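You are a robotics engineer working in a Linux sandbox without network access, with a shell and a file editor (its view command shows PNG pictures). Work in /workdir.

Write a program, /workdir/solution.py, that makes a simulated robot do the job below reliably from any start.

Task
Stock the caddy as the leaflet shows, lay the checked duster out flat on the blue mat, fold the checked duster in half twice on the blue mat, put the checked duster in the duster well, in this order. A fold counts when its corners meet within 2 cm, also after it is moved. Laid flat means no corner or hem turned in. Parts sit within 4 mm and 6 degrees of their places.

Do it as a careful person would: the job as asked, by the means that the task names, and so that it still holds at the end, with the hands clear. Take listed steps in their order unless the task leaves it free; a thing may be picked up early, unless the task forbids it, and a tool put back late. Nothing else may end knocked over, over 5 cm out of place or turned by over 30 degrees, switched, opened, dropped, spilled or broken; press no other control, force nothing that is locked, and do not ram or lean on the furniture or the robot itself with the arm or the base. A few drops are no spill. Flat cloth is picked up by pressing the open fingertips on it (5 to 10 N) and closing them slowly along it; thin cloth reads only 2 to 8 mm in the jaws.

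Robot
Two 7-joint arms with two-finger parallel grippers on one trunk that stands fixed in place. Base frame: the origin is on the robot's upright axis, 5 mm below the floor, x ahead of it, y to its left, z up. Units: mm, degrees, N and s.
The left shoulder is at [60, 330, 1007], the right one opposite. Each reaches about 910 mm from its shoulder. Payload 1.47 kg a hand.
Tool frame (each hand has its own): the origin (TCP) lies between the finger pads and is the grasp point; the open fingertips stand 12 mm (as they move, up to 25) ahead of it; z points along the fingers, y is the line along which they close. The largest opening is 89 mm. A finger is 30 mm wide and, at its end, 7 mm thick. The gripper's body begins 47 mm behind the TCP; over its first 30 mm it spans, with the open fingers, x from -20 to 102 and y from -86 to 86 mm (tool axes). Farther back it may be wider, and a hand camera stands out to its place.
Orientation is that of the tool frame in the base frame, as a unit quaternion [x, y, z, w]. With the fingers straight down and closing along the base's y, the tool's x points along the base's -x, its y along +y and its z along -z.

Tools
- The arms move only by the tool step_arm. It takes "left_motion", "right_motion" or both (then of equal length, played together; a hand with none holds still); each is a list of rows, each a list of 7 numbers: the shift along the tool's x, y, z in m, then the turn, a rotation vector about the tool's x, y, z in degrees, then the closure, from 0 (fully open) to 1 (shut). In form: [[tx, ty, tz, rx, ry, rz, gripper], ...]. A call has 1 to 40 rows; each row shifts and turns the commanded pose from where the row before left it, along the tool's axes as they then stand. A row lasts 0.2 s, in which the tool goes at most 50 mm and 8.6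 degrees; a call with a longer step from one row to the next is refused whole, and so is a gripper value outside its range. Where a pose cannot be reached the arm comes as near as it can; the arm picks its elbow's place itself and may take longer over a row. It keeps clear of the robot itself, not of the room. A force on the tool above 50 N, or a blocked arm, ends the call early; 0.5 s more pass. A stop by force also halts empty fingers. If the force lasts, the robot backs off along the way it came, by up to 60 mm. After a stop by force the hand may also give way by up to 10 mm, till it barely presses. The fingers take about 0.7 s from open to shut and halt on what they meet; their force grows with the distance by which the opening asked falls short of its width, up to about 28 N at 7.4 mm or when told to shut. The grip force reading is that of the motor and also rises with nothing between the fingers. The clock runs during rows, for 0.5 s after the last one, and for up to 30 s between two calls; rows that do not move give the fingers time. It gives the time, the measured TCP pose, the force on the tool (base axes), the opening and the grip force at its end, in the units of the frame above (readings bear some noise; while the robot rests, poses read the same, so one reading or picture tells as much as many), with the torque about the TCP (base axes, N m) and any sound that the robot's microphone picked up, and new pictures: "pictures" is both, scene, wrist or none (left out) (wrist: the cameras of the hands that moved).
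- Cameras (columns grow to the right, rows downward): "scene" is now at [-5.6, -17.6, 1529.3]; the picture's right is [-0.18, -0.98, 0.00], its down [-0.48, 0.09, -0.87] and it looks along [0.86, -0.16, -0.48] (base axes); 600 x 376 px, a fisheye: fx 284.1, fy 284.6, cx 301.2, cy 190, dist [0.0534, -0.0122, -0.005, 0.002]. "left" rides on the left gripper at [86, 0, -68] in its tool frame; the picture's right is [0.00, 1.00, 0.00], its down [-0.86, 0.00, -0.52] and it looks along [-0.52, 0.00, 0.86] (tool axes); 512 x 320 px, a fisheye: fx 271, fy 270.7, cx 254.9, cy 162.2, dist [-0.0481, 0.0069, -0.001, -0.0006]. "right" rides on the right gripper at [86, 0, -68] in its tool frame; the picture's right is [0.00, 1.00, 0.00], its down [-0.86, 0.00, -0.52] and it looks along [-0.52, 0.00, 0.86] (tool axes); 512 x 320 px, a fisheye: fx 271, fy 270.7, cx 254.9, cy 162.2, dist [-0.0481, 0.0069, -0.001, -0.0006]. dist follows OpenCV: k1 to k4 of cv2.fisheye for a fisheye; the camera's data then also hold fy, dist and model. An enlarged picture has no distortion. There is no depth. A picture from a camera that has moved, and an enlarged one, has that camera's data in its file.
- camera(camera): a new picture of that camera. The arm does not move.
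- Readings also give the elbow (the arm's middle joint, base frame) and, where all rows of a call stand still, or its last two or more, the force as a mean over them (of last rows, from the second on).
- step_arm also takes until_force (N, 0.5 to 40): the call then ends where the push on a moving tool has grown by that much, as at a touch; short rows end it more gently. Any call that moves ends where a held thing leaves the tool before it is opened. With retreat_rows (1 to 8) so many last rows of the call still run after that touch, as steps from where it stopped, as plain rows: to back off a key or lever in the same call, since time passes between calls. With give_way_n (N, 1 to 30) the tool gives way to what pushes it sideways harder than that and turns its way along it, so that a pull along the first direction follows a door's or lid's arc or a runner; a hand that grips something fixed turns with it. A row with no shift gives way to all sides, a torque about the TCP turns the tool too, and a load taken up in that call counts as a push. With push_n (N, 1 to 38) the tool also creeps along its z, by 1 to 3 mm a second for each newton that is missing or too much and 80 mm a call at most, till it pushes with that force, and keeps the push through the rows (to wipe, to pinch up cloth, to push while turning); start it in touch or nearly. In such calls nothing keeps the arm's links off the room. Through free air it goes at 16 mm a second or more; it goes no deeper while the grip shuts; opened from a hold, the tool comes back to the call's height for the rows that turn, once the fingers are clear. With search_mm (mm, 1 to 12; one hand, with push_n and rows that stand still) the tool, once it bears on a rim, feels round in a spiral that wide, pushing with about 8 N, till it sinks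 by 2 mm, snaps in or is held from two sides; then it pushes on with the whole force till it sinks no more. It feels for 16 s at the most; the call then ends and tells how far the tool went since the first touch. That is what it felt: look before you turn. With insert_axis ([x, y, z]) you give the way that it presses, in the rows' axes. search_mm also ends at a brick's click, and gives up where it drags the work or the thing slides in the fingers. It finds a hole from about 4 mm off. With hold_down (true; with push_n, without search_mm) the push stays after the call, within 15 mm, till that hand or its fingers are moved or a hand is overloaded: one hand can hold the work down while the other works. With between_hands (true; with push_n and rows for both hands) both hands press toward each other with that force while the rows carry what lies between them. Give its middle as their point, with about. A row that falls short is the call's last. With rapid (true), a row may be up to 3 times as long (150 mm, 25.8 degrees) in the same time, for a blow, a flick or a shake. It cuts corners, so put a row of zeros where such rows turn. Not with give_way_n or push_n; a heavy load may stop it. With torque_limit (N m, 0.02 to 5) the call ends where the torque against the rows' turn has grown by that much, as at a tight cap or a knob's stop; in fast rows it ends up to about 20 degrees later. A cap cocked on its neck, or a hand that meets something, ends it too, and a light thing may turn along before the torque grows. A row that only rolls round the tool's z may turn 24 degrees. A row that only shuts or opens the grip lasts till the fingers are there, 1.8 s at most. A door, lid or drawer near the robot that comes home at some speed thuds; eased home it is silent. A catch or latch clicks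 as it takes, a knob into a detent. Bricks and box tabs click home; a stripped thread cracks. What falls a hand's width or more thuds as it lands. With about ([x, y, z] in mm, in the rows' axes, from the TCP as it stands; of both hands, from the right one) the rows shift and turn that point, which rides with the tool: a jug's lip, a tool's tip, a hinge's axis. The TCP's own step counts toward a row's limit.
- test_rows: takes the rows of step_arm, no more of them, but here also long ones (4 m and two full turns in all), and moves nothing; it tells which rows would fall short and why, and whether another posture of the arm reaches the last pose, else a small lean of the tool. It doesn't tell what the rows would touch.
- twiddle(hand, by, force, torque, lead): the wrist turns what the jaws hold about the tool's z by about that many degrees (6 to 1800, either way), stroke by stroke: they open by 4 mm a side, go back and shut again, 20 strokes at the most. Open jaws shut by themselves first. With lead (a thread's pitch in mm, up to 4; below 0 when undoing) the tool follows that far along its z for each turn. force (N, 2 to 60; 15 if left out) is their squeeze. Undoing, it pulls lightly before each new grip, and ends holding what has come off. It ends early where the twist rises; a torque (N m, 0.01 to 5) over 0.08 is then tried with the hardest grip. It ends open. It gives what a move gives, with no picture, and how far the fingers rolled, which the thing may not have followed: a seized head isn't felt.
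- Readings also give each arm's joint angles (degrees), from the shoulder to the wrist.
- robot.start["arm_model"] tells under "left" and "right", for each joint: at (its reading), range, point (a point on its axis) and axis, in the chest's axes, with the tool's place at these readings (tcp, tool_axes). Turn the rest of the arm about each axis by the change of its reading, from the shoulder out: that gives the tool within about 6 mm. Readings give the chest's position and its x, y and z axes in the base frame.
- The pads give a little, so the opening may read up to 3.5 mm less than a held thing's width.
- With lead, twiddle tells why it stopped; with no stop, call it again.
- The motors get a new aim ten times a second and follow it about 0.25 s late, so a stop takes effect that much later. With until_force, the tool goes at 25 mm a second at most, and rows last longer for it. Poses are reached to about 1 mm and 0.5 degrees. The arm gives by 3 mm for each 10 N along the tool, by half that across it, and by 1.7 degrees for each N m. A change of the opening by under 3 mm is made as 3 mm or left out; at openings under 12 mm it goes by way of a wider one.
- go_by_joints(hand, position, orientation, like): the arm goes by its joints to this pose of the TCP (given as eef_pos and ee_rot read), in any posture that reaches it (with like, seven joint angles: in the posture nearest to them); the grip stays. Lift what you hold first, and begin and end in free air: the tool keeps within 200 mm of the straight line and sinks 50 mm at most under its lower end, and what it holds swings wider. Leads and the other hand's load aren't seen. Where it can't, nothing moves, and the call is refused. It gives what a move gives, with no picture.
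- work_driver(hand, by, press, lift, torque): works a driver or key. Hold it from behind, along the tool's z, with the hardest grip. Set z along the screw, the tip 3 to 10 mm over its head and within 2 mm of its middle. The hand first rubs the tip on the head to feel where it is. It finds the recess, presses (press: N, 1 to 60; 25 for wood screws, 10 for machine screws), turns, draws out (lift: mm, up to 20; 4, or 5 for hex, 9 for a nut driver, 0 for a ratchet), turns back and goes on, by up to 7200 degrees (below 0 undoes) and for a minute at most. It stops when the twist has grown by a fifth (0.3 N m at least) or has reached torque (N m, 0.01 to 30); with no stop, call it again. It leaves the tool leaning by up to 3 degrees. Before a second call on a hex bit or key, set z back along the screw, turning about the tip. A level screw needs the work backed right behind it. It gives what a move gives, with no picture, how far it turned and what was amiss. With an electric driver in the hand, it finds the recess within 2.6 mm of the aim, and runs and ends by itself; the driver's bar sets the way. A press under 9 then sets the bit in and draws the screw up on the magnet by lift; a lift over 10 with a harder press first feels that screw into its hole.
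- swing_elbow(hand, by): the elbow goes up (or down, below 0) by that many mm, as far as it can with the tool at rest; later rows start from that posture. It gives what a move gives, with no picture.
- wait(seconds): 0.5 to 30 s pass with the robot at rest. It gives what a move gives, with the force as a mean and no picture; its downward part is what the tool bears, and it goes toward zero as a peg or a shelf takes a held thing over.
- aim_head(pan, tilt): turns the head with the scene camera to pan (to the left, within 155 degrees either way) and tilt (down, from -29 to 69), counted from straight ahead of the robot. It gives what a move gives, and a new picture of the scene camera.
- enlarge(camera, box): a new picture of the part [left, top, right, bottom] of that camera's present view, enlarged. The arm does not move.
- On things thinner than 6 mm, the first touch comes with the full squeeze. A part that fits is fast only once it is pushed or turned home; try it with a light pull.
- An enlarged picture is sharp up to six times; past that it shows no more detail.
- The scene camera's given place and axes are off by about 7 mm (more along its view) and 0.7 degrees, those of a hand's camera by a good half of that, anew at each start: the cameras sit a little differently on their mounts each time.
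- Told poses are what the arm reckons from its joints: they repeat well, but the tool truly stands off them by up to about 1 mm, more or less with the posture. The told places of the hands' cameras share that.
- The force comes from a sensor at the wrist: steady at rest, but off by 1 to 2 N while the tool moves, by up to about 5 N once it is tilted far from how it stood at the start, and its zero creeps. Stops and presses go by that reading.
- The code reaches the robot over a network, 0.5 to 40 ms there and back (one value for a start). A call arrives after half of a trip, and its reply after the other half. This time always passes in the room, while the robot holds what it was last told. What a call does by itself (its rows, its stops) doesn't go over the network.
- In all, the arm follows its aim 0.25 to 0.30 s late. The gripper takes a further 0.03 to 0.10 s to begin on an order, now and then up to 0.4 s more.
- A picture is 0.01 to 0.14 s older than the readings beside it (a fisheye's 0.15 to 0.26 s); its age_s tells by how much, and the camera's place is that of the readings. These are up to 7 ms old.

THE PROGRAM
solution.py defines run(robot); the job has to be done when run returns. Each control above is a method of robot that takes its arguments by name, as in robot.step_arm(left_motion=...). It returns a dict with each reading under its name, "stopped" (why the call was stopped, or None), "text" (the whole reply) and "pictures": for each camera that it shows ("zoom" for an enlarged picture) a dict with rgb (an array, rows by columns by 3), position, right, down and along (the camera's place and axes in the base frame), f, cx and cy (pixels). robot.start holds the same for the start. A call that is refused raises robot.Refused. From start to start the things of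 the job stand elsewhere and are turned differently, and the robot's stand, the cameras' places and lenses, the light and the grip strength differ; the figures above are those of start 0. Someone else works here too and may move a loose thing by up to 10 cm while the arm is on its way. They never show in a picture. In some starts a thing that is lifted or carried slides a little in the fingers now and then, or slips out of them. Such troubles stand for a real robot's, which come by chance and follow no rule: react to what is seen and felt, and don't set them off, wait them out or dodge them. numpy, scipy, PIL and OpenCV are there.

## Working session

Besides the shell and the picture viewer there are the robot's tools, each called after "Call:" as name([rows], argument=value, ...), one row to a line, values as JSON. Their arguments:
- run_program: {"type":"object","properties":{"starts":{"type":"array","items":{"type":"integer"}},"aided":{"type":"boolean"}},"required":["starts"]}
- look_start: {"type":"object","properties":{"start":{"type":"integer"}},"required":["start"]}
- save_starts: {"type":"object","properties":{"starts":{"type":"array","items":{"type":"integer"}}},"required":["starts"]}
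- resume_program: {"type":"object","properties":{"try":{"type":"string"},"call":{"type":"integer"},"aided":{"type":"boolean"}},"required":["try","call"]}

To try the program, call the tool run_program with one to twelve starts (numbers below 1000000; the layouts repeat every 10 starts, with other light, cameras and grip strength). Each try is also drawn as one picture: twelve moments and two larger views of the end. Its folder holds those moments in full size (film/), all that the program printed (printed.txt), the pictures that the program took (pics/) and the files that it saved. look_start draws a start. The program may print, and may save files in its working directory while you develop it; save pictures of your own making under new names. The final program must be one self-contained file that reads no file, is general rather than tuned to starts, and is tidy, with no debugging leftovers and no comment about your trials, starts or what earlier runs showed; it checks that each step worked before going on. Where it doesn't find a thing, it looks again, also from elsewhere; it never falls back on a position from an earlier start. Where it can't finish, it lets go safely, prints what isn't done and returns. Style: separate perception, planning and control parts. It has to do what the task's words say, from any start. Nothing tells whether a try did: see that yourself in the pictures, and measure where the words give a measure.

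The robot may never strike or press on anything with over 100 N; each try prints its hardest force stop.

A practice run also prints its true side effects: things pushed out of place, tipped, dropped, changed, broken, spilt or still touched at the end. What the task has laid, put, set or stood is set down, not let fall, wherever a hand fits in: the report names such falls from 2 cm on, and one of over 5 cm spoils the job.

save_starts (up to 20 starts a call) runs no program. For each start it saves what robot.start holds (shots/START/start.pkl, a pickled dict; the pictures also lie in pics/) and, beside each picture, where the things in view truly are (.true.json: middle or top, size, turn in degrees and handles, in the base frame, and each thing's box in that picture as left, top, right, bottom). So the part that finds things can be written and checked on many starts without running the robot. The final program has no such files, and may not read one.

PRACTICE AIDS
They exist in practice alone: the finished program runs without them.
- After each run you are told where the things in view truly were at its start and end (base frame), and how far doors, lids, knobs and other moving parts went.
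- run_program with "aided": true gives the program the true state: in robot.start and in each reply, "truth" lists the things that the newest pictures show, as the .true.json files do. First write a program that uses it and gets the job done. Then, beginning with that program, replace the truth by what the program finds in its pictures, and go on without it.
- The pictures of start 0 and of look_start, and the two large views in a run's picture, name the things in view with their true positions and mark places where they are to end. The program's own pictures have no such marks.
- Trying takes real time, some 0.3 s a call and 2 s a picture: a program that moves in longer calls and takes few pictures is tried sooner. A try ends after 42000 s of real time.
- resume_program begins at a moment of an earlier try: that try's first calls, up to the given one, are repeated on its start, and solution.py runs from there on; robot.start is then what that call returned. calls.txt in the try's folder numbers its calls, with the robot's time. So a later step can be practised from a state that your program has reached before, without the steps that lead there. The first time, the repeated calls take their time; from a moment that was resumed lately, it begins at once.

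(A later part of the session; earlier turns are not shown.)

```bash
cd /workdir && ls && wc -l src/* && cat src/p94_duster.py
```

```text
__pycache__
build.sh
exp
last.sh
lg.sh
lib.py
mk.sh
mksite.py
mont.py
old
ortho.py
pick.py
pics
res.sh
runs
shots
show.py
sm.sh
solution.py
src
src_040
src_064
src_090
src_094
src_097
src_104
src_109
src_110
src_111
src_117
src_120
src_122
start0
tmp
    88 src/dev.py
    85 src/explib.py
   195 src/p1_base.py
   196 src/p2_models.py
   264 src/p3_see.py
   270 src/p4_parts.py
   230 src/p5_cloth.py
   149 src/p6_plan.py
   260 src/p75_clothplan.py
   142 src/p7_partplan.py
   214 src/p8_control.py
    77 src/p90_site.py
   208 src/p92_stock.py
   510 src/p94_duster.py
    66 src/p96_run.py
  2954 total


# ======================================================================================
# The job: the duster
# ======================================================================================

TIP_DEPTH, DEEP_DEPTH, SPREADING_ROUNDS = 19, 28, 20
# The bluntness from which a corner's tip is taken to curl upward, and to be turned in.
CURLED_UP, TURNED_IN = 6, 17


class ClothHandler:
    """Looks at the duster, pinches it and lets it go."""

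    def __init__(self, site):
        self.site, self.arms, self.mat = site, site.arms, site.mat
        self.ahead, self.left = site.mat.R[:, 0], site.mat.R[:, 1]
        sheet = self.look()
        self.warmth, foot = sheet.warmth, leaflet_foot(sheet.view, self.mat)
        self.leaflet = [box.placed(self.mat) for box in leaflet_boxes(foot)]
        self.relief = site.relief(self.leaflet)
        # Where its far left corner is to lie (in the mat's frame): as nearly between the arms as the mat allows.
        self.far_hem = min(115, foot - 40)
        self.left_hem = float(np.clip(100 - self.mat.p[1], 100, 215))
        DEV["D"] = self; log("foot", foot, self.far_hem, self.left_hem)  # DEV

    def outline_in(self, view, near=None):
        """The duster on the mat; near the table's front edge, with what juts out over it."""
        if near is not None and self.mat.local(near)[0] < TABLE_EDGE + 30:
            frame = self.mat * Pose([TABLE_EDGE + 35, -4, 0])
            return Silhouette(view, frame, (90, MAT_SIZE[1] / 2 + 10), least_light=0.5, near=near)
        return Silhouette(view, self.mat * Pose([-6, -4, 0]), MAT_SIZE / 2 + [7, 10], near=near)

    def look(self, hands=HANDS):
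        """The duster on the mat, seen from the head with these hands out of the way."""
        self.arms.park({hand: CLEAR_OF_MAT[hand] for hand in hands})
        DEV["tag"] = "s"  # DEV
        sheet = self.outline_in(self.site.cameras.look("scene", self.mat.p, 300))
        log_cloth(self, sheet)  # DEV
        return sheet

    def refind(self, view, tip, reach):
        found = self.outline_in(view, tip.p + 8 * tip.inward).refind(tip, reach)
        if found is None:
            raise Trouble("the duster has been moved")
        return found

    def approach(self, paths):
        """Moves these hands, while a hand that has nothing to do goes out of their way."""
        idle = {hand: CLEAR_OF_MAT[hand] for hand in HANDS if not self.arms.holds(hand)
                and norm(self.arms.pose(hand).p - CLEAR_OF_MAT[hand].p) > 10}
        self.arms.travel({**idle, **paths}, settle=3)

    def view_from_above(self, hand, point, radius):
        self.arms.closure[hand] = 0.0
        self.approach({hand: peek_pose(hand, point)})
        DEV["tag"] = "peek"  # DEV
        return self.site.cameras.look(hand, point, radius)

    def peek(self, tip):
        """Finds a tip with the nearer hand's camera from straight above, where its height does not matter."""
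        hand = min(HANDS, key=lambda side: abs(norm(tip.p - SHOULDERS[side]) - 650))
        return self.refind(self.view_from_above(hand, tip.p, 100), tip, 35)

    def hover(self, pinches):
        for hand, pinch in pinches.items():
            self.arms.closure[hand] = closure_for(pinch.opening)
        self.approach({hand: pinch.pose.shifted(160 * UP) for hand, pinch in pinches.items()})
        self.arms.move({hand: pinch.pose.shifted(PINCH_HOVER * UP) for hand, pinch in pinches.items()}, settle=3)

    def set_down(self, pinches):
        arms = self.arms
        for hand, pinch in pinches.items():
            arms.closure[hand] = closure_for(pinch.opening)
        arms.move({hand: [pinch.pose.shifted(rise * UP - pinch.shift) for rise in (35, 9)]
                   for hand, pinch in pinches.items()}, speed=90)
        for hand in pinches:
            arms.touch(hand, arms.pose(hand).shifted(-25 * UP), 3, speed=12)

    def stroke(self, pinches, force, opening):
        """Sets the fingertips down and moves them along the cloth to this opening."""
        arms = self.arms
        self.set_down(pinches)
        arms.press_and_grip({hand: pinch.shift for hand, pinch in pinches.items()}, force, opening)
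        forces = [arms.force(hand) for hand in pinches]  # DEV
        arms.firm_up(pinches, 9)
        arms.lift(pinches, 14, 60)
        log("gather" if opening == 0 else "smooth", DEV["n"], [(h, self.mat.local(p.point)[:2], tool_coordinates(h, p.pose)[3:].round(), p.opening, arms.opening(h)) for h, p in pinches.items()], forces)  # DEV

    def gather(self, pinches):
        self.stroke(pinches, 7, 0)

    def take(self, pinches, reach=35):
        """Pinches tips one after the other, each where the hand's camera finds it."""
        self.hover(pinches)
        for hand, pinch in pinches.items():
            for deeper in (0, 4, 9, 16):
                DEV["tag"] = "hover"  # DEV
                view = self.site.cameras.look(hand, pinch.tip.p, 65 + reach)
                aimed = pinch.aimed_at(self.refind(view, pinch.tip, reach), deeper)
                if any(arm_gap(aimed, Option(side, self.arms.pose(side), 0)) < -8 for side in HANDS if side != hand):
                    raise Trouble("the hands are in each other's way")
                self.gather({hand: aimed})
                if self.arms.opening(hand) > DOUBLED_CLOTH:
                    break
                self.arms.move({hand: aimed.pose.shifted(6 * UP)}, speed=60)
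                self.arms.grip({hand: aimed.opening})
                self.arms.move({hand: pinch.pose.shifted(PINCH_HOVER * UP)}, speed=120, settle=3)
            else:
                raise Trouble("the duster could not be pinched")

    def rise(self, hands):
        self.arms.lift(hands, 30, 60)
        self.arms.lift(hands, 170, 200)

    def release(self, hands):
        self.arms.grip(dict.fromkeys(hands, RELEASE_OPENING))
        self.arms.play(self.arms.rows_along({hand: [self.arms.pose(hand) * Pose(-32 * UP)] for hand in hands}, 50))
        self.arms.lift(hands, 150, 200)

    def lay_down(self, paths, speed):
        """Follows the paths, lets go at their ends and rises."""
        self.arms.move(paths, speed=speed, loaded=True)
        log_truth(self, "down")  # DEV
        self.release(paths)

    def carry(self, pinches, paths):
        """Pinches the cloth and lays it down along the paths."""
        self.hover(pinches)
        self.stroke(pinches, 5, 0)
        if not all(map(self.arms.holds, pinches)):
            raise Trouble("the fingers did not catch the duster")
        self.lay_down(paths, 90)

    def shove(self, points, motions, opening):
        """Presses open fingers on the cloth at these points, from left to right, and slides it through the motions."""
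        crews = [[hand] for hand in HANDS] if len(points) == 2 else [HANDS]
        presses = choose([[press for hand in crew
                           for press in shoving_options(hand, point, self.left, opening, motions, self.relief)]
                          for crew, point in zip(crews, points)])
        self.hover(presses)
        self.set_down(presses)
        self.arms.wipe({hand: [motion * self.arms.pose(hand) for motion in motions] for hand in presses}, 3)
        log("slid", [(h, p.tilt, self.arms.force(h)) for h, p in presses.items()])  # DEV
        self.rise(presses)
        return self.look()

    def let_go(self):
        """Frees the hands: they back away from the table's edge, or trail what they hold onto the mat, and rise."""
        arms = self.arms
        arms.aims.clear()
        for hand in HANDS:
            if np.all(self.mat.local(arms.pose(hand).p)[::2] < (TABLE_EDGE, 50)):
                arms.grip({hand: max(arms.opening(hand), 30)})
                arms.play(arms.rows_along({hand: [arms.pose(hand).shifted(-40 * self.ahead)]}, 50))
        self.raise_empty_hands()
        for hand, other in itertools.permutations(HANDS):
            if arms.holds(other) and not arms.holds(hand):
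                arms.play(arms.rows_along({hand: [CLEAR_OF_MAT[hand]]}, 120))
        for _ in range(3):
            poses = {hand: arms.pose(hand) for hand in HANDS if arms.holds(hand)}
            if poses and not arms.play(arms.rows_along(plan_putting_back(poses, self.mat), 100)):
                self.release(poses)
        arms.grip(dict.fromkeys(HANDS, 30))
        self.raise_empty_hands()

    def raise_empty_hands(self):
        arms, level = self.arms, self.mat.p[2] + 180
        arms.lift([hand for hand in HANDS if not arms.holds(hand) and arms.pose(hand).p[2] < level], 170, 120)


class Spreader(ClothHandler):
    """Turns the heap into a flat square."""

    def spread(self, loose_side=180):
        """Lays the duster out flat and true; gives it and its corners. A heap is first taken at loose_side."""
        setbacks = smoothings = refusals = 0
        for attempt in range(SPREADING_ROUNDS):
            corners = None
            try:
                sheet = self.fetch()
                if sheet.lies_open(20):
                    sheet, corners = self.smooth_corners(sheet)
                    smoothings += 1
                if corners and sheet.lies_open(13):
                    if self.suits_folding(sheet, corners, refusals):
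                        record(self, "FLAT", corners); log("FLAT")  # DEV
                        return sheet, corners
                    refusals += 1
                rank = setbacks // 2 + (smoothings % 3 == 0 and bool(corners))
                pinches, yaws = self.take_hem(sheet, corners, rank) or self.draw_out(sheet, loose_side)
                self.lay_out(pinches, yaws, self.stretch(pinches, yaws))
                setbacks = 0
            except Trouble:
                setbacks += 1
                log("TROUBLE", traceback.format_exc().splitlines()[-1])  # DEV
                self.let_go()
                if setbacks == 7:
                    raise
            loose_side = 180 + 70 * np.sin(2 * attempt + 1)
        raise Trouble("the duster does not lie flat")

    def fetch(self):
        """Gives the duster on the mat, after bringing it back from the table's edge, the well or the way to it."""
        for _ in range(3):
            sheet = self.look()
            if sheet.share > 0.12 and self.mat.local(sheet.middle)[1] < 190:
                depths = self.mat.local(sheet.outline)[:, 0]
                if np.sum(depths < TABLE_EDGE + 5) > 100 and depths.max() < self.far_hem - 25:
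                    return self.shove(sheet.inner_points()[:1], [Pose(45 * self.ahead)], 80)
                return sheet
            self.arms.park(PARKED)
            frame = self.site.caddy * Pose([-30, -110, 5])
            sheet = Silhouette(self.site.cameras.look("scene", frame.p, 300), frame, (190, 220), 0.72 * self.warmth)
            self.carry(*plan_fetching(sheet.inner_points(), self.relief))
        raise Trouble("the duster does not come back onto the mat")

    def smooth_corners(self, sheet):
        """Measures the corners closely and smooths blunt ones; gives the sheet and, if all four show, the corners."""
        for tolerances in ((8, -np.inf, -np.inf, 8), (14,) * 4, (np.inf,) * 4):
            sheet = sheet if self.lies_square(sheet) else self.straighten(sheet)
            try:
                corners = [self.peek(corner) for corner in sheet.corners]
            except Trouble:
                return sheet, None
            log("peek", DEV["n"], [(self.mat.local(t.p)[:2].round(), round(t.bluntness)) for t in corners]); DEV["quad"] = sheet; record(self, "PEEK", corners)  # DEV
            blunt = [corner for corner, tolerance in zip(corners, tolerances) if corner.bluntness > tolerance]
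            if not blunt:
                return sheet, corners
            for corner in blunt:
                self.smooth(corner)
                self.pat(self.peek(corner))
            sheet = self.look()

    def smooth(self, corner):
        """Strokes a corner outward with opening fingers, if a hand can get there."""
        start = corner.p + 30 * corner.inward
        options = [option for hand in HANDS for option in smoothing_options(hand, start, -corner.inward, self.relief)]
        if options:
            strokes = choose([options])
            self.hover(strokes)
            self.stroke(strokes, 5, SMOOTHING_SPAN)
            self.arms.lift(strokes, 150, 200)

    def pat(self, corner):
        """Pushes a tip that stands up outward and presses it down, if a hand can get there."""
        options = [option for hand in HANDS for option in patting_options(hand, corner, self.relief)]
        if options:
            (hand, pat), = choose([options]).items()
            self.hover({hand: pat})
            path = [pat.pose.shifted(rise * UP - back * pat.shift) for rise, back in ((35, 1), (9, 1), (8, 0))]
            self.arms.move({hand: path}, speed=60)
            self.arms.press([hand], 6)
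            self.arms.lift([hand], 150, 200)

    def lies_square(self, sheet):
        """Whether an open cloth lies wholly on the mat, and along its sides."""
        return np.all(np.abs(self.mat.local(sheet.outline)[:, :2]) < MAT_SIZE / 2) and abs(sheet.skew()) < 12

    def straighten(self, sheet):
        goal = self.mat([self.far_hem - DUSTER_SIZE / 2 + 6, self.left_hem - DUSTER_SIZE / 2, 0])
        lead = sheet.middle + 70 * unit(goal - sheet.middle)
        return self.shove([lead], [displacement(sheet.middle, goal, -sheet.skew())], 80)

    def suits_folding(self, sheet, corners, leniency):
        """Whether the cloth lies flat and true, and has a far corner that will not gape once it is turned over."""
        log("misfit", fold_misfit(sheet.quad()), fold_misfit(np.array([c.apex for c in corners])), self.lies_square(sheet))  # DEV
        return (max(corner.bluntness for corner in corners) <= TURNED_IN + leniency / 2 and self.lies_square(sheet)
                and fold_misfit(sheet.quad()) < 10 + 2 * leniency and sheet.share > 1 - leniency / 200
                and fold_misfit([corner.apex for corner in corners]) < 15 + 2 * leniency
                and max(corner.bluntness for corner in corners[1:3]) > CURLED_UP - leniency ** 2)

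    def draw_out(self, sheet, side):
        """Lifts the heap by its tip on this side and trails it across the mat; the left hand takes the trailing end."""
        pinches = choose([tip_options("right", sheet.extreme(toward(side)), DEEP_DEPTH, self.relief)])
        stations = [(pinches["right"].point + 180 * UP, pinches["right"].yaw),
                    *((self.mat([-60, y, z]), -30) for y, z in ((190, 390), (165, 340), (20, 150), (-60, 85)))]
        path = plan_route(pinches, {"right": stations}, self.relief)["right"]
        self.take(pinches, reach=60)
        self.arms.move({"right": path[:2]}, speed=180, settle=4)
        self.arms.move({"right": path[2:]}, speed=140)
        tail = self.look(["left"]).extreme(self.left)
        left = choose([tip_options("left", tail, DEEP_DEPTH, self.relief), [Option("right", path[-1], 0)]],
                      rises=(0, PINCH_HOVER, 160))["left"]
        self.take({"left": left}, reach=60)
        return {"left": left, **pinches}, {"left": -45, "right": 45}

    def take_hem(self, sheet, corners, rank):
        """Pinches the two tips that most likely are the ends of a hem, or the pair of this rank after them, if any.

        Gives the pinches and how each is to be turned. Once all corners show, the blunter ones are taken.
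        """
        if sheet.share < 0.42:
            return None
        if corners:
            pairs = [((a.bluntness + b.bluntness) / 30, (a, b)) for a, b in zip(corners, corners[1:] + corners[:1])]
        else:
            pairs = [(sheet.hem_likeness(a, b), (a, b)) for a, b in itertools.combinations(sheet.tips(), 2)
                     if norm(a.p - b.p) > 130]
        plans = []
        for merit, pair in sorted(pairs, key=lambda scored: -scored[0])[:5]:
            for tips in (dict(zip(HANDS, pair)), dict(zip(HANDS, pair[::-1]))):
                line = unit(tips["left"].p - tips["right"].p)
                face = np.sign(np.cross(line, sheet.middle - tips["right"].p)[2])
                goals = {hand: Tip(self.mat([self.far_hem, y, 0]), face * unit(-self.ahead + side * self.left))
                         for hand, y, side in (("left", self.left_hem, -1), ("right", self.left_hem - DUSTER_SIZE, 1))}
                if line @ self.left > -0.3:
                    with contextlib.suppress(Trouble):
                        pinches = choose([tip_options(hand, tip, TIP_DEPTH if tip.trueness > 0.55 else DEEP_DEPTH,
                                                      self.relief, goals[hand]) for hand, tip in tips.items()],
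                                         rises=(0, -PINCH_HOVER))
                        cost = sum(pinch.cost for pinch in pinches.values()) / 500 - 0.1 * line @ self.left
                        plans.append((merit - cost, pinches, goals))
                        log("   pair", [(self.mat.local(t.p)[:2].round(), t.trueness) for t in tips.values()], merit, cost)  # DEV
        if len(plans) <= rank:
            return None
        _, pinches, goals = sorted(plans, key=lambda plan: -plan[0])[rank]
        self.take(pinches, reach=50)
        return pinches, {hand: pinches[hand].yaw_for(goal.inward, goal.p) for hand, goal in goals.items()}

    def stretch(self, pinches, yaws):
        """Lifts the cloth and draws the hands apart until it is taut; gives the width between them."""
        held = np.array([self.arms.pose(hand)(pinches[hand].pose.local(pinches[hand].point)) for hand in HANDS])
        held[:, 2] = self.mat.p[2] + 110
        slack = np.clip(norm(held[0] - held[1]), 130, 215)
        goals, stations = self.mat([(-80, 185, 310), (-80, 185 - slack, 310)]), {}
        for k, hand in enumerate(HANDS):
            yaw = tool_coordinates(hand, self.arms.pose(hand))[3]
            stations[hand] = [(wheeling(held, goals, share)[k], yaw + share * (yaws[hand] - yaw))
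                              for share in (0.1, 0.3, 0.5, 0.75, 1)]
        paths = plan_route(pinches, stations, self.relief)
        self.arms.move(paths, speed=160, loaded=True)
        self.arms.touch("right", paths["right"][-1].shifted((slack - 420) * self.left), 2.5)
        width = norm(self.arms.pose("left")([0, 0, 25]) - self.arms.pose("right")([0, 0, 25]))
        log("width", width, self.arms.force("right"), [self.arms.opening(h) for h in HANDS])  # DEV
        if min(map(self.arms.opening, HANDS)) < 1:
            raise Trouble("the duster slipped out of the fingers")
        return width

    def lay_out(self, pinches, yaws, width):
        """Lets the cloth hang in front of the table and draws it over the edge onto the mat."""
        inset = norm(pinches["left"].point - pinches["left"].tip.p) / np.sqrt(2)
        end = self.far_hem - inset - np.interp(width, (285, 335), (0, 45))
        left = min(max(self.left_hem - inset, width - 205), 195)
        stations = {hand: [(self.mat([x, left + offset, z]), yaws[hand])
                           for x, z in ((-250, 295), (-250, 200), (-150, 90), (end - 40, 22), (end, 4))]
                    for hand, offset in (("left", 0), ("right", 4 - width))}
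        self.lay_down(plan_route(pinches, stations, self.relief), 140)


class Folder(Spreader):
    """Folds the duster: takes its near hem over the table's edge, turns it over and lays that hem on the other one."""

    def swivel(self, sheet, width, way=1):
        """Slides cloth of this width to the mat's front with a quarter turn to the left (1) or the right (-1)."""
        quad, goal = sheet.quad(), self.mat([width / 2 - 180, np.clip(-self.mat.p[1], 0, 95), 0])
        middle, spin, room = quad.mean(0), 90 * way - sheet.skew(), MAT_SIZE / 2 + 5 - norm(quad[2] - quad[0]) / 2
        pivot = self.mat([*np.clip(self.mat.local(goal)[:2], -room, room), 0])
        stations = ((pivot, spin / 20), (pivot, spin / 2), (pivot, spin * 0.9), (goal, spin))
        return self.shove([middle], [displacement(middle, *station) for station in stations], 80)

    def push_over_edge(self, sheet, layers):
        """Slides the cloth until its near hem juts out over the table's edge; gives the head's view and the corners."""
        right, left = self.peek(sheet.corners[0]).p, self.peek(sheet.corners[3]).p
        middle, along = (right + left) / 2, unit(left - right)
        side = min(self.mat.local(middle)[1], 170 - norm(left - right) / 2)
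        goal = self.mat([TABLE_EDGE - OVERHANGS[layers], side, 0])
        motion, inward = displacement(middle, goal, heading(self.left) - heading(along)), np.cross(along, UP)
        if layers == 1:
            slid = self.shove([left + 60 * inward - 50 * along, right + 60 * inward + 50 * along], [motion], 60)
        else:
            slid = self.shove([middle + 75 * inward], [motion], 80)
        DEV["F"] = dict(K0=self.mat.local(true_corners()), n0=DEV["n"], rigid=self.mat.local(motion(np.array([left, right])))) if DEV["truth"] else {}  # DEV
        return slid.view, [self.peek(Tip(motion(corner.p), motion.R @ corner.inward)) for corner in sheet.corners]

    def scoop(self, hand, corner, layers):
        """Raises the lower finger under a jutting corner and shuts the upper one on it; gives the fingertips' place."""
        arms = self.arms
        grip = vec(SCOOP_X, self.mat.local(corner.p)[1] - OUTWARD[hand] * SCOOP_DEPTHS[layers], 0)
        path = functools.partial(side_paths, self.relief, {hand: grip})
        arms.closure[hand] = closure_for(SCOOP_OPENING)
        self.approach(path([(-10, 30, 170, 0)], SCOOP_OPENING))
        for _ in range(2):
            arms.move(path(SCOOPING, SCOOP_OPENING), speed=70, settle=0)
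            joints(self, "low"); wrists(self, "under", hands=[hand])  # DEV
            arms.move(path(RAISING, SCOOP_OPENING), speed=30, settle=1)
            wrists(self, "scooped", hands=[hand])  # DEV
            arms.move_and_grip(path([(0, 3, 2, 0)], 36), 36, 30)
            arms.move_and_grip(path([(0, 0, 3, 0)]), 0, 12)
            arms.firm_up([hand], 19)
            wrists(self, "shut", hands=[hand]); DEV["F"]["op"] = [arms.opening(h) for h in HANDS]  # DEV
            if 0.8 * LAYER * layers < arms.opening(hand) < LAYER * layers + 2.5:
                return grip
            arms.move_and_grip(path([(-3, 5, 0, 0)], 36), 36, 30)
            arms.move_and_grip(path([(-32, 45, 20, 0)], SCOOP_OPENING), SCOOP_OPENING, 50)
        raise Trouble("the fingers did not catch the hem")

    def take_corners(self, sheet, layers, hands):
        """Grips the near corners by their faces; gives the head's view and the corners from before, and the grips."""
        for _ in range(3):
            if not sheet.has_layers(layers):
                break
            try:
                view, corners = self.push_over_edge(sheet, layers)
                return view, corners, {hand: self.scoop(hand, corners[k], layers) for hand, k in zip(hands, (3, 0))}
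            except Trouble:
                log("TROUBLE", traceback.format_exc().splitlines()[-1])  # DEV
                self.let_go()
                sheet = self.fetch()
        raise Trouble("the duster's corners could not be taken")

    def fold(self, sheet, layers, weights):
        """Folds the near half of the cloth onto the far half; weights tell how much the left and right side matter."""
        arms, mat, relief = self.arms, self.mat, self.relief
        before, (right, far_right, far_left, left), grips = self.take_corners(sheet, layers, HANDS)
        held, free = mat.local([left.apex, right.apex]), mat.local([far_left.apex, far_right.apex])
        arms.move(side_paths(relief, grips, PULLING), speed=80, loaded=True)
        joints(self, "pulled"); DEV["tag"] = "pulled"  # DEV
        after = self.site.cameras.look("scene", mat.p, 300)
        pulled = mat.local([follow_corner(corner, before, after, mat.R @ PULLED) for corner in (far_left, far_right)])
        spin = heading(pulled[0] - pulled[1]) - heading(free[0] - free[1])
        pull = displacement(free.mean(0), pulled.mean(0) + CREEP, spin)
        motion = pull * best_fold(held, free, weights)
        places = {hand: motion(grip) for hand, grip in grips.items()}
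        DEV["F"].update(tips=[mat.local(arms.pose(h)([0, 0, 25])) for h in HANDS], held=held, free=free, pulled=pulled, grips=grips, places=places, aimed=motion(held), K1=mat.local(true_corners()), n1=DEV["n"]) if DEV["truth"] else None  # DEV
        arms.move(plan_turning_over(relief, grips, places), speed=75, loaded=True)
        wrists(self, "down"); joints(self, "down"); log_truth(self, "down"); DEV["F"].update(K2=mat.local(true_corners()), tips2=[mat.local(arms.pose(h)([0, 0, 25])) for h in HANDS]) if DEV["truth"] else None  # DEV
        if min(map(arms.opening, HANDS)) < 0.7:
            raise Trouble("the duster slipped out of the fingers")
        arms.move_and_grip(side_paths(relief, places, WITHDRAWING[:1], SIDE_RELEASE), SIDE_RELEASE, 20)
        arms.move(side_paths(relief, places, WITHDRAWING[1:2], SIDE_RELEASE), speed=60, settle=0)
        arms.move(side_paths(relief, places, WITHDRAWING[2:], SIDE_RELEASE), settle=0)
        return self.look()

    def press_crease(self, sheet):
        """Presses both ends of the near side down, so that no loop stands there."""
        right, _, _, left = sheet.quad()
        along = unit(left - right)
        points = np.array([left - 48 * along, right + 48 * along]) + 10 * np.cross(along, UP)
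        presses = choose([pinch_options(hand, point, along, 60, self.relief) for hand, point in zip(HANDS, points)])
        self.hover(presses)
        self.arms.move({hand: press.pose.shifted(22 * UP) for hand, press in presses.items()}, speed=90)
        self.arms.press(HANDS, 6, rows=16)
        self.rise(HANDS)
        return self.look()

    def corners_meet(self, square):
        """Whether no corner juts out of the stack, and the fingertips feel all its layers within 2 cm of its point."""
        corner, heights = self.peek(square.corners[3]), []
        self.arms.closure["left"] = 1.0
        self.approach({"left": probing_pose("left", corner, 45).shifted(60 * UP)})
        for depth in (45, 17):
            pose = probing_pose("left", corner, depth)
            self.arms.move({"left": [pose.shifted(rise * UP) for rise in (35, 12)]}, speed=90, settle=1)
            self.arms.press(["left"], 5)
            heights.append(self.arms.pose("left").p[2])
            self.arms.lift(["left"], 30, 60)
        self.arms.lift(["left"], 150, 200)
        DEV["probes"] = heights; DEV["v1"] = self.mat.local(corner.p); log("CHECK", heights[1] - heights[0], round(corner.bluntness), round(corner.lopsidedness))  # DEV
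        return max(corner.bluntness, abs(corner.lopsidedness)) < 13 and heights[1] > heights[0] - LAYER / 2

    def fold_twice(self, sheet, corners):
        """Leaves a square with the duster's four corners at the near left.

        The far corner that curls up the more ends on top, where it is turned over and curls toward the others.
        """
        left_on_top = corners[2].bluntness > min(corners[1].bluntness - 2, CURLED_UP + 4)
        strip = self.fold(sheet, 1, (1, 1))
        record(self, "F1", strip); log("LEFT ON TOP", left_on_top)  # DEV
        if not strip.has_layers(2):
            raise Trouble("the first fold went wrong")
        strip = self.swivel(self.press_crease(strip), DUSTER_SIZE, 1 if left_on_top else -1)
        record(self, "TURNED", strip)  # DEV
        square = self.fold(strip, 2, (1, 0.2) if left_on_top else (0.2, 1))
        record(self, "F2", square)  # DEV
        if not square.has_layers(4):
            raise Trouble("the second fold went wrong")
        for _ in range(1 if left_on_top else 2):
            square = self.swivel(square, DUSTER_SIZE / 2)
        if not self.corners_meet(square):
            raise Trouble("the duster's corners do not meet")
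        return self.look()


class Stower(Folder):
    """Stows the folded duster."""

    def find_caddy(self):
        """Looks where the caddy stands by now."""
        self.arms.park(PARKED)
        self.site.follow_caddy(self.site.cameras.look("scene", self.site.caddy([-60, TILE_PLACES[0], 20]), 280))
        self.relief = self.site.relief(self.leaflet)

    def stow(self, square):
        """Takes the four corners together over the table's edge, and trails the cloth behind them into the well."""
        record(self, "PROBED", square)  # DEV
        self.find_caddy()
        arms, caddy = self.arms, self.site.caddy
        grips = self.take_corners(square, 4, ["left"])[2]
        arms.move(side_paths(self.relief, grips, [(5, 0, 35, 0)]), speed=70, settle=0)
        path = plan_stowing(arms.pose("left"), caddy, self.relief)["left"]
        arms.move({"left": path}, speed=80, loaded=True)
        log_truth(self, "down")  # DEV
        # The finger that stands on the top layer keeps its place while the jaws open.
        arms.move_and_grip({"left": [path[-1].shifted(RELEASE_OPENING / 2 * caddy.R[:, 0])]}, RELEASE_OPENING, 12)
        self.release(["left"])
        square = Silhouette(self.view_from_above("left", caddy.p, 150), caddy, (WELL_SIZE / 2,) * 2)
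        record(self, "WELL", square)  # DEV
        if not square.has_layers(4):
            raise Trouble("the duster does not lie folded in the well")
```

```bash
cd /workdir && cat src/p75_clothplan.py
```

```text
# ======================================================================================
# Planning: holding the duster
# ======================================================================================

PINCH_HOVER, PINCH_OVERHANG, RELEASE_OPENING, SMOOTHING_SPAN, PATTING_RUN = 70, 9, 16, 50, 28
DOUBLED_CLOTH, LAYER = 1.25, 1.1


@dataclass
class Pinch(Option):
    """A way to pinch the cloth: the fingers close along way and meet at point, while the hand moves by shift."""
    point: np.ndarray
    way: np.ndarray
    opening: float
    shift: np.ndarray
    tip: Tip = None

    @property
    def yaw(self):
        return tool_coordinates(self.hand, self.pose)[3]

    @property
    def tilt(self):
        return float(np.degrees(np.arcsin(self.pose.R[2, 0])))

    def yaw_for(self, way, point):
        """The yaw that turns the pinch this way at point, as far as the wrist rolls with ease."""
        ahead = azimuth(self.hand, point)
        return ahead + np.clip(wrap(self.yaw + heading(way) - heading(self.way) - ahead), -120, 120)

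    def aimed_at(self, tip, deeper):
        """The same pinch for a tip that lies a little elsewhere, gathering so much more."""
        move = tip.p - self.tip.p + deeper * self.way
        return Pinch(self.hand, self.pose.shifted(move), self.cost, self.point + move, self.way, self.opening + deeper,
                     self.shift + deeper / 2 * self.way, tip)

    def leaned(self, lean):
        """The same pinch with the fingers pointing a little toward lean, which raises the finger on that side."""
        return replace(self, pose=Pose(self.point, leaning(lean)) * self.pose.shifted(-self.point))

    def strain(self, way, point):
        """How hard it is on the wrist to turn the pinch this way at point."""
        roll = abs(wrap(self.yaw + heading(way) - heading(self.way) - azimuth(self.hand, point)))
        return 0.1 * roll + 0.6 * max(roll - 120, 0)


def pinch_options(hand, point, way, opening, relief, shift=np.zeros(3), least_tilt=-16):
    """The poses in which both fingertips stand on the mat for this pinch."""
    options = []
    for yaw, tilt in itertools.product(heading(way) + vec(-90, 90), range(least_tilt, 53, 4)):
        R = tool_pose(point, yaw, tilt * toward(yaw)).R
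        pose = Pose(point - R @ [-13 * np.clip(R[2, 0] / 0.17, -1, 1), 0, fingertip_lead(0)], R)
        opened = pose.shifted(-shift + (fingertip_lead(opening) - fingertip_lead(0)) * -R[:, 2])
        if reachable(hand, pose) and reachable(hand, opened) and relief.under_hand(opened, opening) > -4:
            options.append(Pinch(hand, pose, abs(tilt) + 0.1 * abs(wrist_roll(hand, pose)), point, way, opening, shift))
    return options


def tip_options(hand, tip, depth, relief, goal=None):
    """The ways to gather so much cloth at a tip against the inner finger. goal tells where the tip will go."""
    options, opening = [], depth + PINCH_OVERHANG
    for skew in range(-45, 46, 15):
        way = turn_z(skew) @ tip.inward
        point = tip.p + 7 * tip.inward + (depth - 7) * way
        for pinch in pinch_options(hand, point, way, opening, relief, opening / 2 * way):
            pinch.tip = tip
            pinch.cost += skew ** 2 / 40 + (pinch.strain(goal.inward, goal.p) if goal else 0)
            options.append(pinch)
    return options


def smoothing_options(hand, start, outward, relief):
    """The ways to set the shut fingers down at start and to open them, so that one holds and one strokes outward."""
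    options = []
    for skew in range(-30, 31, 15):
        shift = SMOOTHING_SPAN / 2 * turn_z(skew) @ outward
        options += [replace(p, cost=p.cost + skew ** 2 / 30, opening=0, shift=shift + 1.5 * UP).leaned(3.5 * p.way)
                    for p in pinch_options(hand, start + shift, unit(shift), SMOOTHING_SPAN, relief)]
    return options


def patting_options(hand, tip, relief):
    """The ways to press the shut fingertips on a tip, after they have pushed it outward."""
    return [replace(p, cost=p.cost + skew ** 2 / 30, shift=-PATTING_RUN * tip.inward)
            for skew in range(-45, 46, 15)
            for p in pinch_options(hand, tip.p, turn_z(skew) @ tip.inward, 0, relief)]


def holding_options(pinch, relief, before, point, yaw, slant=(0, 0), weights=(1, 1)):
    """The tool poses that hold the pinched cloth at point, with no part of the fingertips below it.

    slant holds the leans, along and across the pads, that suit the cloth best, and weights how much each matters.
    before is the hand's last pose.
    """
    held, options = pinch.pose.local(pinch.point), []
    fingers = np.vstack([box.corners() for box in hand_boxes(RELEASE_OPENING) if box.kind == "finger"])
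    for change in itertools.product(range(-54, 67, 6), range(-60, 61, 6)):
        tilt, roll = np.add(slant, change)
        R = turn_z(yaw) @ leaning([0, roll]) @ leaning([tilt, 0]) @ FINGERS_DOWN
        pose = Pose(at_height(point - R @ held, point[2] - (fingers @ R[2]).min()), R)
        if reachable(pinch.hand, pose) and relief.under_hand(pose, RELEASE_OPENING) > 0:
            swing = np.degrees(norm(R[:, 2] - before.R[:, 2]))
            options.append(Option(pinch.hand, pose, norm(np.multiply(change, weights)) ** 2 + 0.5 * swing ** 2))
    return options


def plan_route(pinches, stations, relief):
    """Tool paths that take the pinched cloth through stations: for each hand a list of (point, yaw[, slant])."""
    paths = {hand: [pinch.pose] for hand, pinch in pinches.items()}
    for step in zip(*(stations[hand] for hand in pinches)):
        chosen = choose([holding_options(pinch, relief, paths[hand][-1], *station)
                         for (hand, pinch), station in zip(pinches.items(), step)])
        for hand, option in chosen.items():
            paths[hand].append(option.pose)
    return {hand: path[1:] for hand, path in paths.items()}


def displacement(start, goal, spin):
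    """The motion that takes start to goal and turns things about it by spin."""
    return Pose(goal, turn_z(spin)) * Pose(-start)


def shoving_options(hand, point, way, opening, motions, relief):
    """The ways to stand the open fingers on the cloth from which the hand can follow all the motions."""
    options = []
    for press in pinch_options(hand, point, way, opening, relief):
        poses = [motion * press.pose for motion in motions]
        rolls = np.unwrap([wrist_roll(hand, pose) for pose in (press.pose, *poses)], period=360)
        if np.abs(rolls).max() < 140 and all(reachable(hand, pose) for pose in poses):
            options.append(press)
    return options


def plan_fetching(points, relief):
    """Pinch and path for the left hand to take the cloth at one of these points and to trail it onto the mat.

    The ground has to be level there, so that the fingers catch nothing that lies under the cloth.
    """
    for point in points:
        if relief.unevenness(point, 32) > 2:
            continue
        point = point - relief.clearance(point[None]) * UP
        options = [p for way in range(0, 180, 45) for p in pinch_options("left", point, toward(way), 40, relief)]
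        if options:
            pinches = choose([options])
            line = [point + 360 * UP, *(relief.mat([-60, y, z]) for y, z in ((130, 370), (100, 200), (10, 20)))]
            return pinches, plan_route(pinches, {"left": [(p, pinches["left"].yaw) for p in line]}, relief)
    raise Trouble("the duster was not found")


def plan_putting_back(poses, mat):
    """Paths that lift hanging cloth over the table, wherever it is held, and lower it onto the mat; all alike."""
    places = mat.local([pose.p for pose in poses.values()])
    lead = vec(places[:, 0].max(), places[:, 1].mean(), places[:, 2].min())
    room = max(150 - np.ptp(places[:, 1]) / 2, 0)
    side = np.clip(lead[1], -room, room)
    shifts = (np.array([at_height(lead, 320), (-20, side, 320), (50, side, 45)]) - lead) @ mat.R.T
    return {hand: [within_reach(hand, pose.shifted(shift)) for shift in shifts] for hand, pose in poses.items()}


def wheeling(starts, goals, share):
    """Where two points are after this share of a motion in which the line between them turns evenly."""
    first, last = starts[0] - starts[1], goals[0] - goals[1]
    middle = (1 - share) * starts.mean(0) + share * goals.mean(0)
    span = (1 - share) * norm(first) + share * norm(last)
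    return middle + np.outer((0.5, -0.5), span * toward(heading(first) + share * wrap(heading(last) - heading(first))))


def probing_pose(hand, corner, depth):
    """The tool pose in which the shut fingertips reach just so far into a corner, along each of its two sides."""
    sides = [turn_z(angle) @ corner.inward for angle in (-45, 45)]
    rolls = [wrap(heading(side) - azimuth(hand, corner.p), 180) for side in sides]
    widths = (15, 7) if abs(rolls[0]) < abs(rolls[1]) else (7, 15)
    place = corner.p + np.subtract(depth, widths) @ sides + fingertip_lead(0) * UP
    return tool_pose(place, azimuth(hand, corner.p) + min(rolls, key=abs))


def peek_pose(hand, point):
    """A tool pose that puts the hand's camera straight above point, or as nearly so as the arm reaches."""
    yaw = azimuth(hand, point)
    for short, tilt in itertools.product(range(0, 150, 15), range(20, 50, 4)):
        R = tool_pose(point, yaw, tilt * toward(yaw)).R
        pose = Pose(point + 210 * UP - short * toward(yaw) - R @ CAMERA_PLACE, R)
        if spare_reach(hand, pose) >= 0:
            return pose
    raise Trouble(f"the {hand} hand cannot get there to look")


def fold_misfit(corners):
    """How far apart corners that lie like this would end up after a perfect first fold."""
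    line = unit(corners[2] + corners[3] - corners[0] - corners[1])
    return max(abs((corners[1] - corners[0]) @ line), abs((corners[2] - corners[3]) @ line))


# A hem that juts out over the table's front edge is taken by its faces, from the sides. Places are in the mat's frame.
OVERHANGS, SCOOP_DEPTHS = {1: 15, 2: 18, 4: 22}, {1: 28, 2: 32, 4: 36}
SCOOP_X, SCOOP_OPENING, SIDE_RELEASE = TABLE_EDGE - 19, 85, 30
OUTWARD = {"left": 1, "right": -1}
# Stations of the lower fingertips: how far ahead, outward and up, and by how much the hem has been turned over.
SCOOPING = ((-32, 5, 70, 0), (-32, 5, -40, 0), (-1, 5, -40, 0))
RAISING = ((0, 5, -30, 0), (0, 5, -18, 0), (0, 5, 0, 0))
PULLING = ((-5, -1, 25, 10), (-75, -1, 70, 35))
WITHDRAWING = ((0, 4, 11, 180), (0, 48, 37, 180), (-20, 60, 110, 160), (-40, 80, 220, 100))
# The share of the way from there to the free corners, the height and the turn.
TURNING_OVER = ((0.26, 115, 65), (0.5, 145, 95), (0.74, 100, 130), (0.93, 50, 160), (0.985, 28, 172), (1, 16, 180))
# How far the free corners follow the pull, and how far they creep as the upper half comes down.
PULLED, CREEP = vec(-98, 0, 0), vec(3.5, 0, 0)
# Where the held corners pass in the caddy's frame, and the heading in which the cloth trails there.
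STOWING_TRAIL = (((-195, -215, 45), -80), ((-150, -100, 52), -120), ((-85, -15, 48), -140), ((-20, 37, 28), -140),
                 ((32, 63, 5), -135))


def side_pose(hand, relief, tip, roll, opening=0):
    """A tool pose that points inward with the lower fingertip at tip. As it rolls, the camera passes underneath.

    It stands steeper or higher where something is in the way. It points a little ahead where it is below the
    table's edge, and where the arm is too short.
    """
    side, mat = OUTWARD[hand], relief.mat
    for stretch, rise, lean, ahead in itertools.product((0, 24), (0, 6, 12), range(56, 44, -2), range(0, 25, 2)):
        way = mat.yaw - side * (90 - stretch - ahead - np.interp(tip[2], (-30, -18), (10, 0)))
        R = tool_pose(mat.p, way + side * (90 + roll), lean * toward(way)).R
        pose = Pose(mat(tip + rise * UP) - R @ [0, -np.sign(R[2, 1]) * opening / 2, fingertip_lead(opening)], R)
        if spare_reach(hand, pose) > 5 and (tip[0] < TABLE_EDGE or relief.under_hand(pose, opening) > 0):
            return pose
    raise Trouble(f"the {hand} hand cannot get to the hem")


def side_paths(relief, places, stations, opening=0):
    """For each hand its poses at these stations, counted from its place."""
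    return {hand: [side_pose(hand, relief, place + vec(x, OUTWARD[hand] * y, z), roll, opening)
                   for x, y, z, roll in stations] for hand, place in places.items()}


def best_fold(held, free, weights):
    """The half turn about a crease that brings the held corners nearest to the free ones."""
    middle = np.average((held + free) / 2, 0, weights)
    folds = [Pose(middle, turn(180 * toward(way))) * Pose(-middle) for way in np.arange(75, 105, 0.2)]
    return min(folds, key=lambda fold: norm(fold(held) - free) ** 2 @ weights)


def plan_turning_over(relief, grips, places):
    """The arcs round the crease on which the hands go from the end of the pull to their places, the hem just slack."""
    starts = {hand: grip + [PULLING[-1][0], 0, 0] for hand, grip in grips.items()}
    mean_span, paths = np.mean([norm(places[hand] - starts[hand]) for hand in HANDS]), {}
    for hand, start in starts.items():
        span = places[hand] - start
        scale = norm(span) / mean_span
        paths[hand] = [side_pose(hand, relief, start + share * span + [0, -OUTWARD[hand], scale * z], roll)
                       for share, z, roll in TURNING_OVER]
    return paths


def plan_stowing(pose, caddy, relief):
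    """The left hand's path from pose: it leads the held corners to the well, and across it."""
    hold = Pinch("left", pose, 0, pose(fingertip_lead(0) * UP), pose.R[:, 1], 0, np.zeros(3))
    stations = [(caddy(point), caddy.yaw + way + 45, (0, -25), (1.5, 1)) for point, way in STOWING_TRAIL]
    return plan_route({"left": hold}, {"left": stations}, relief)
```

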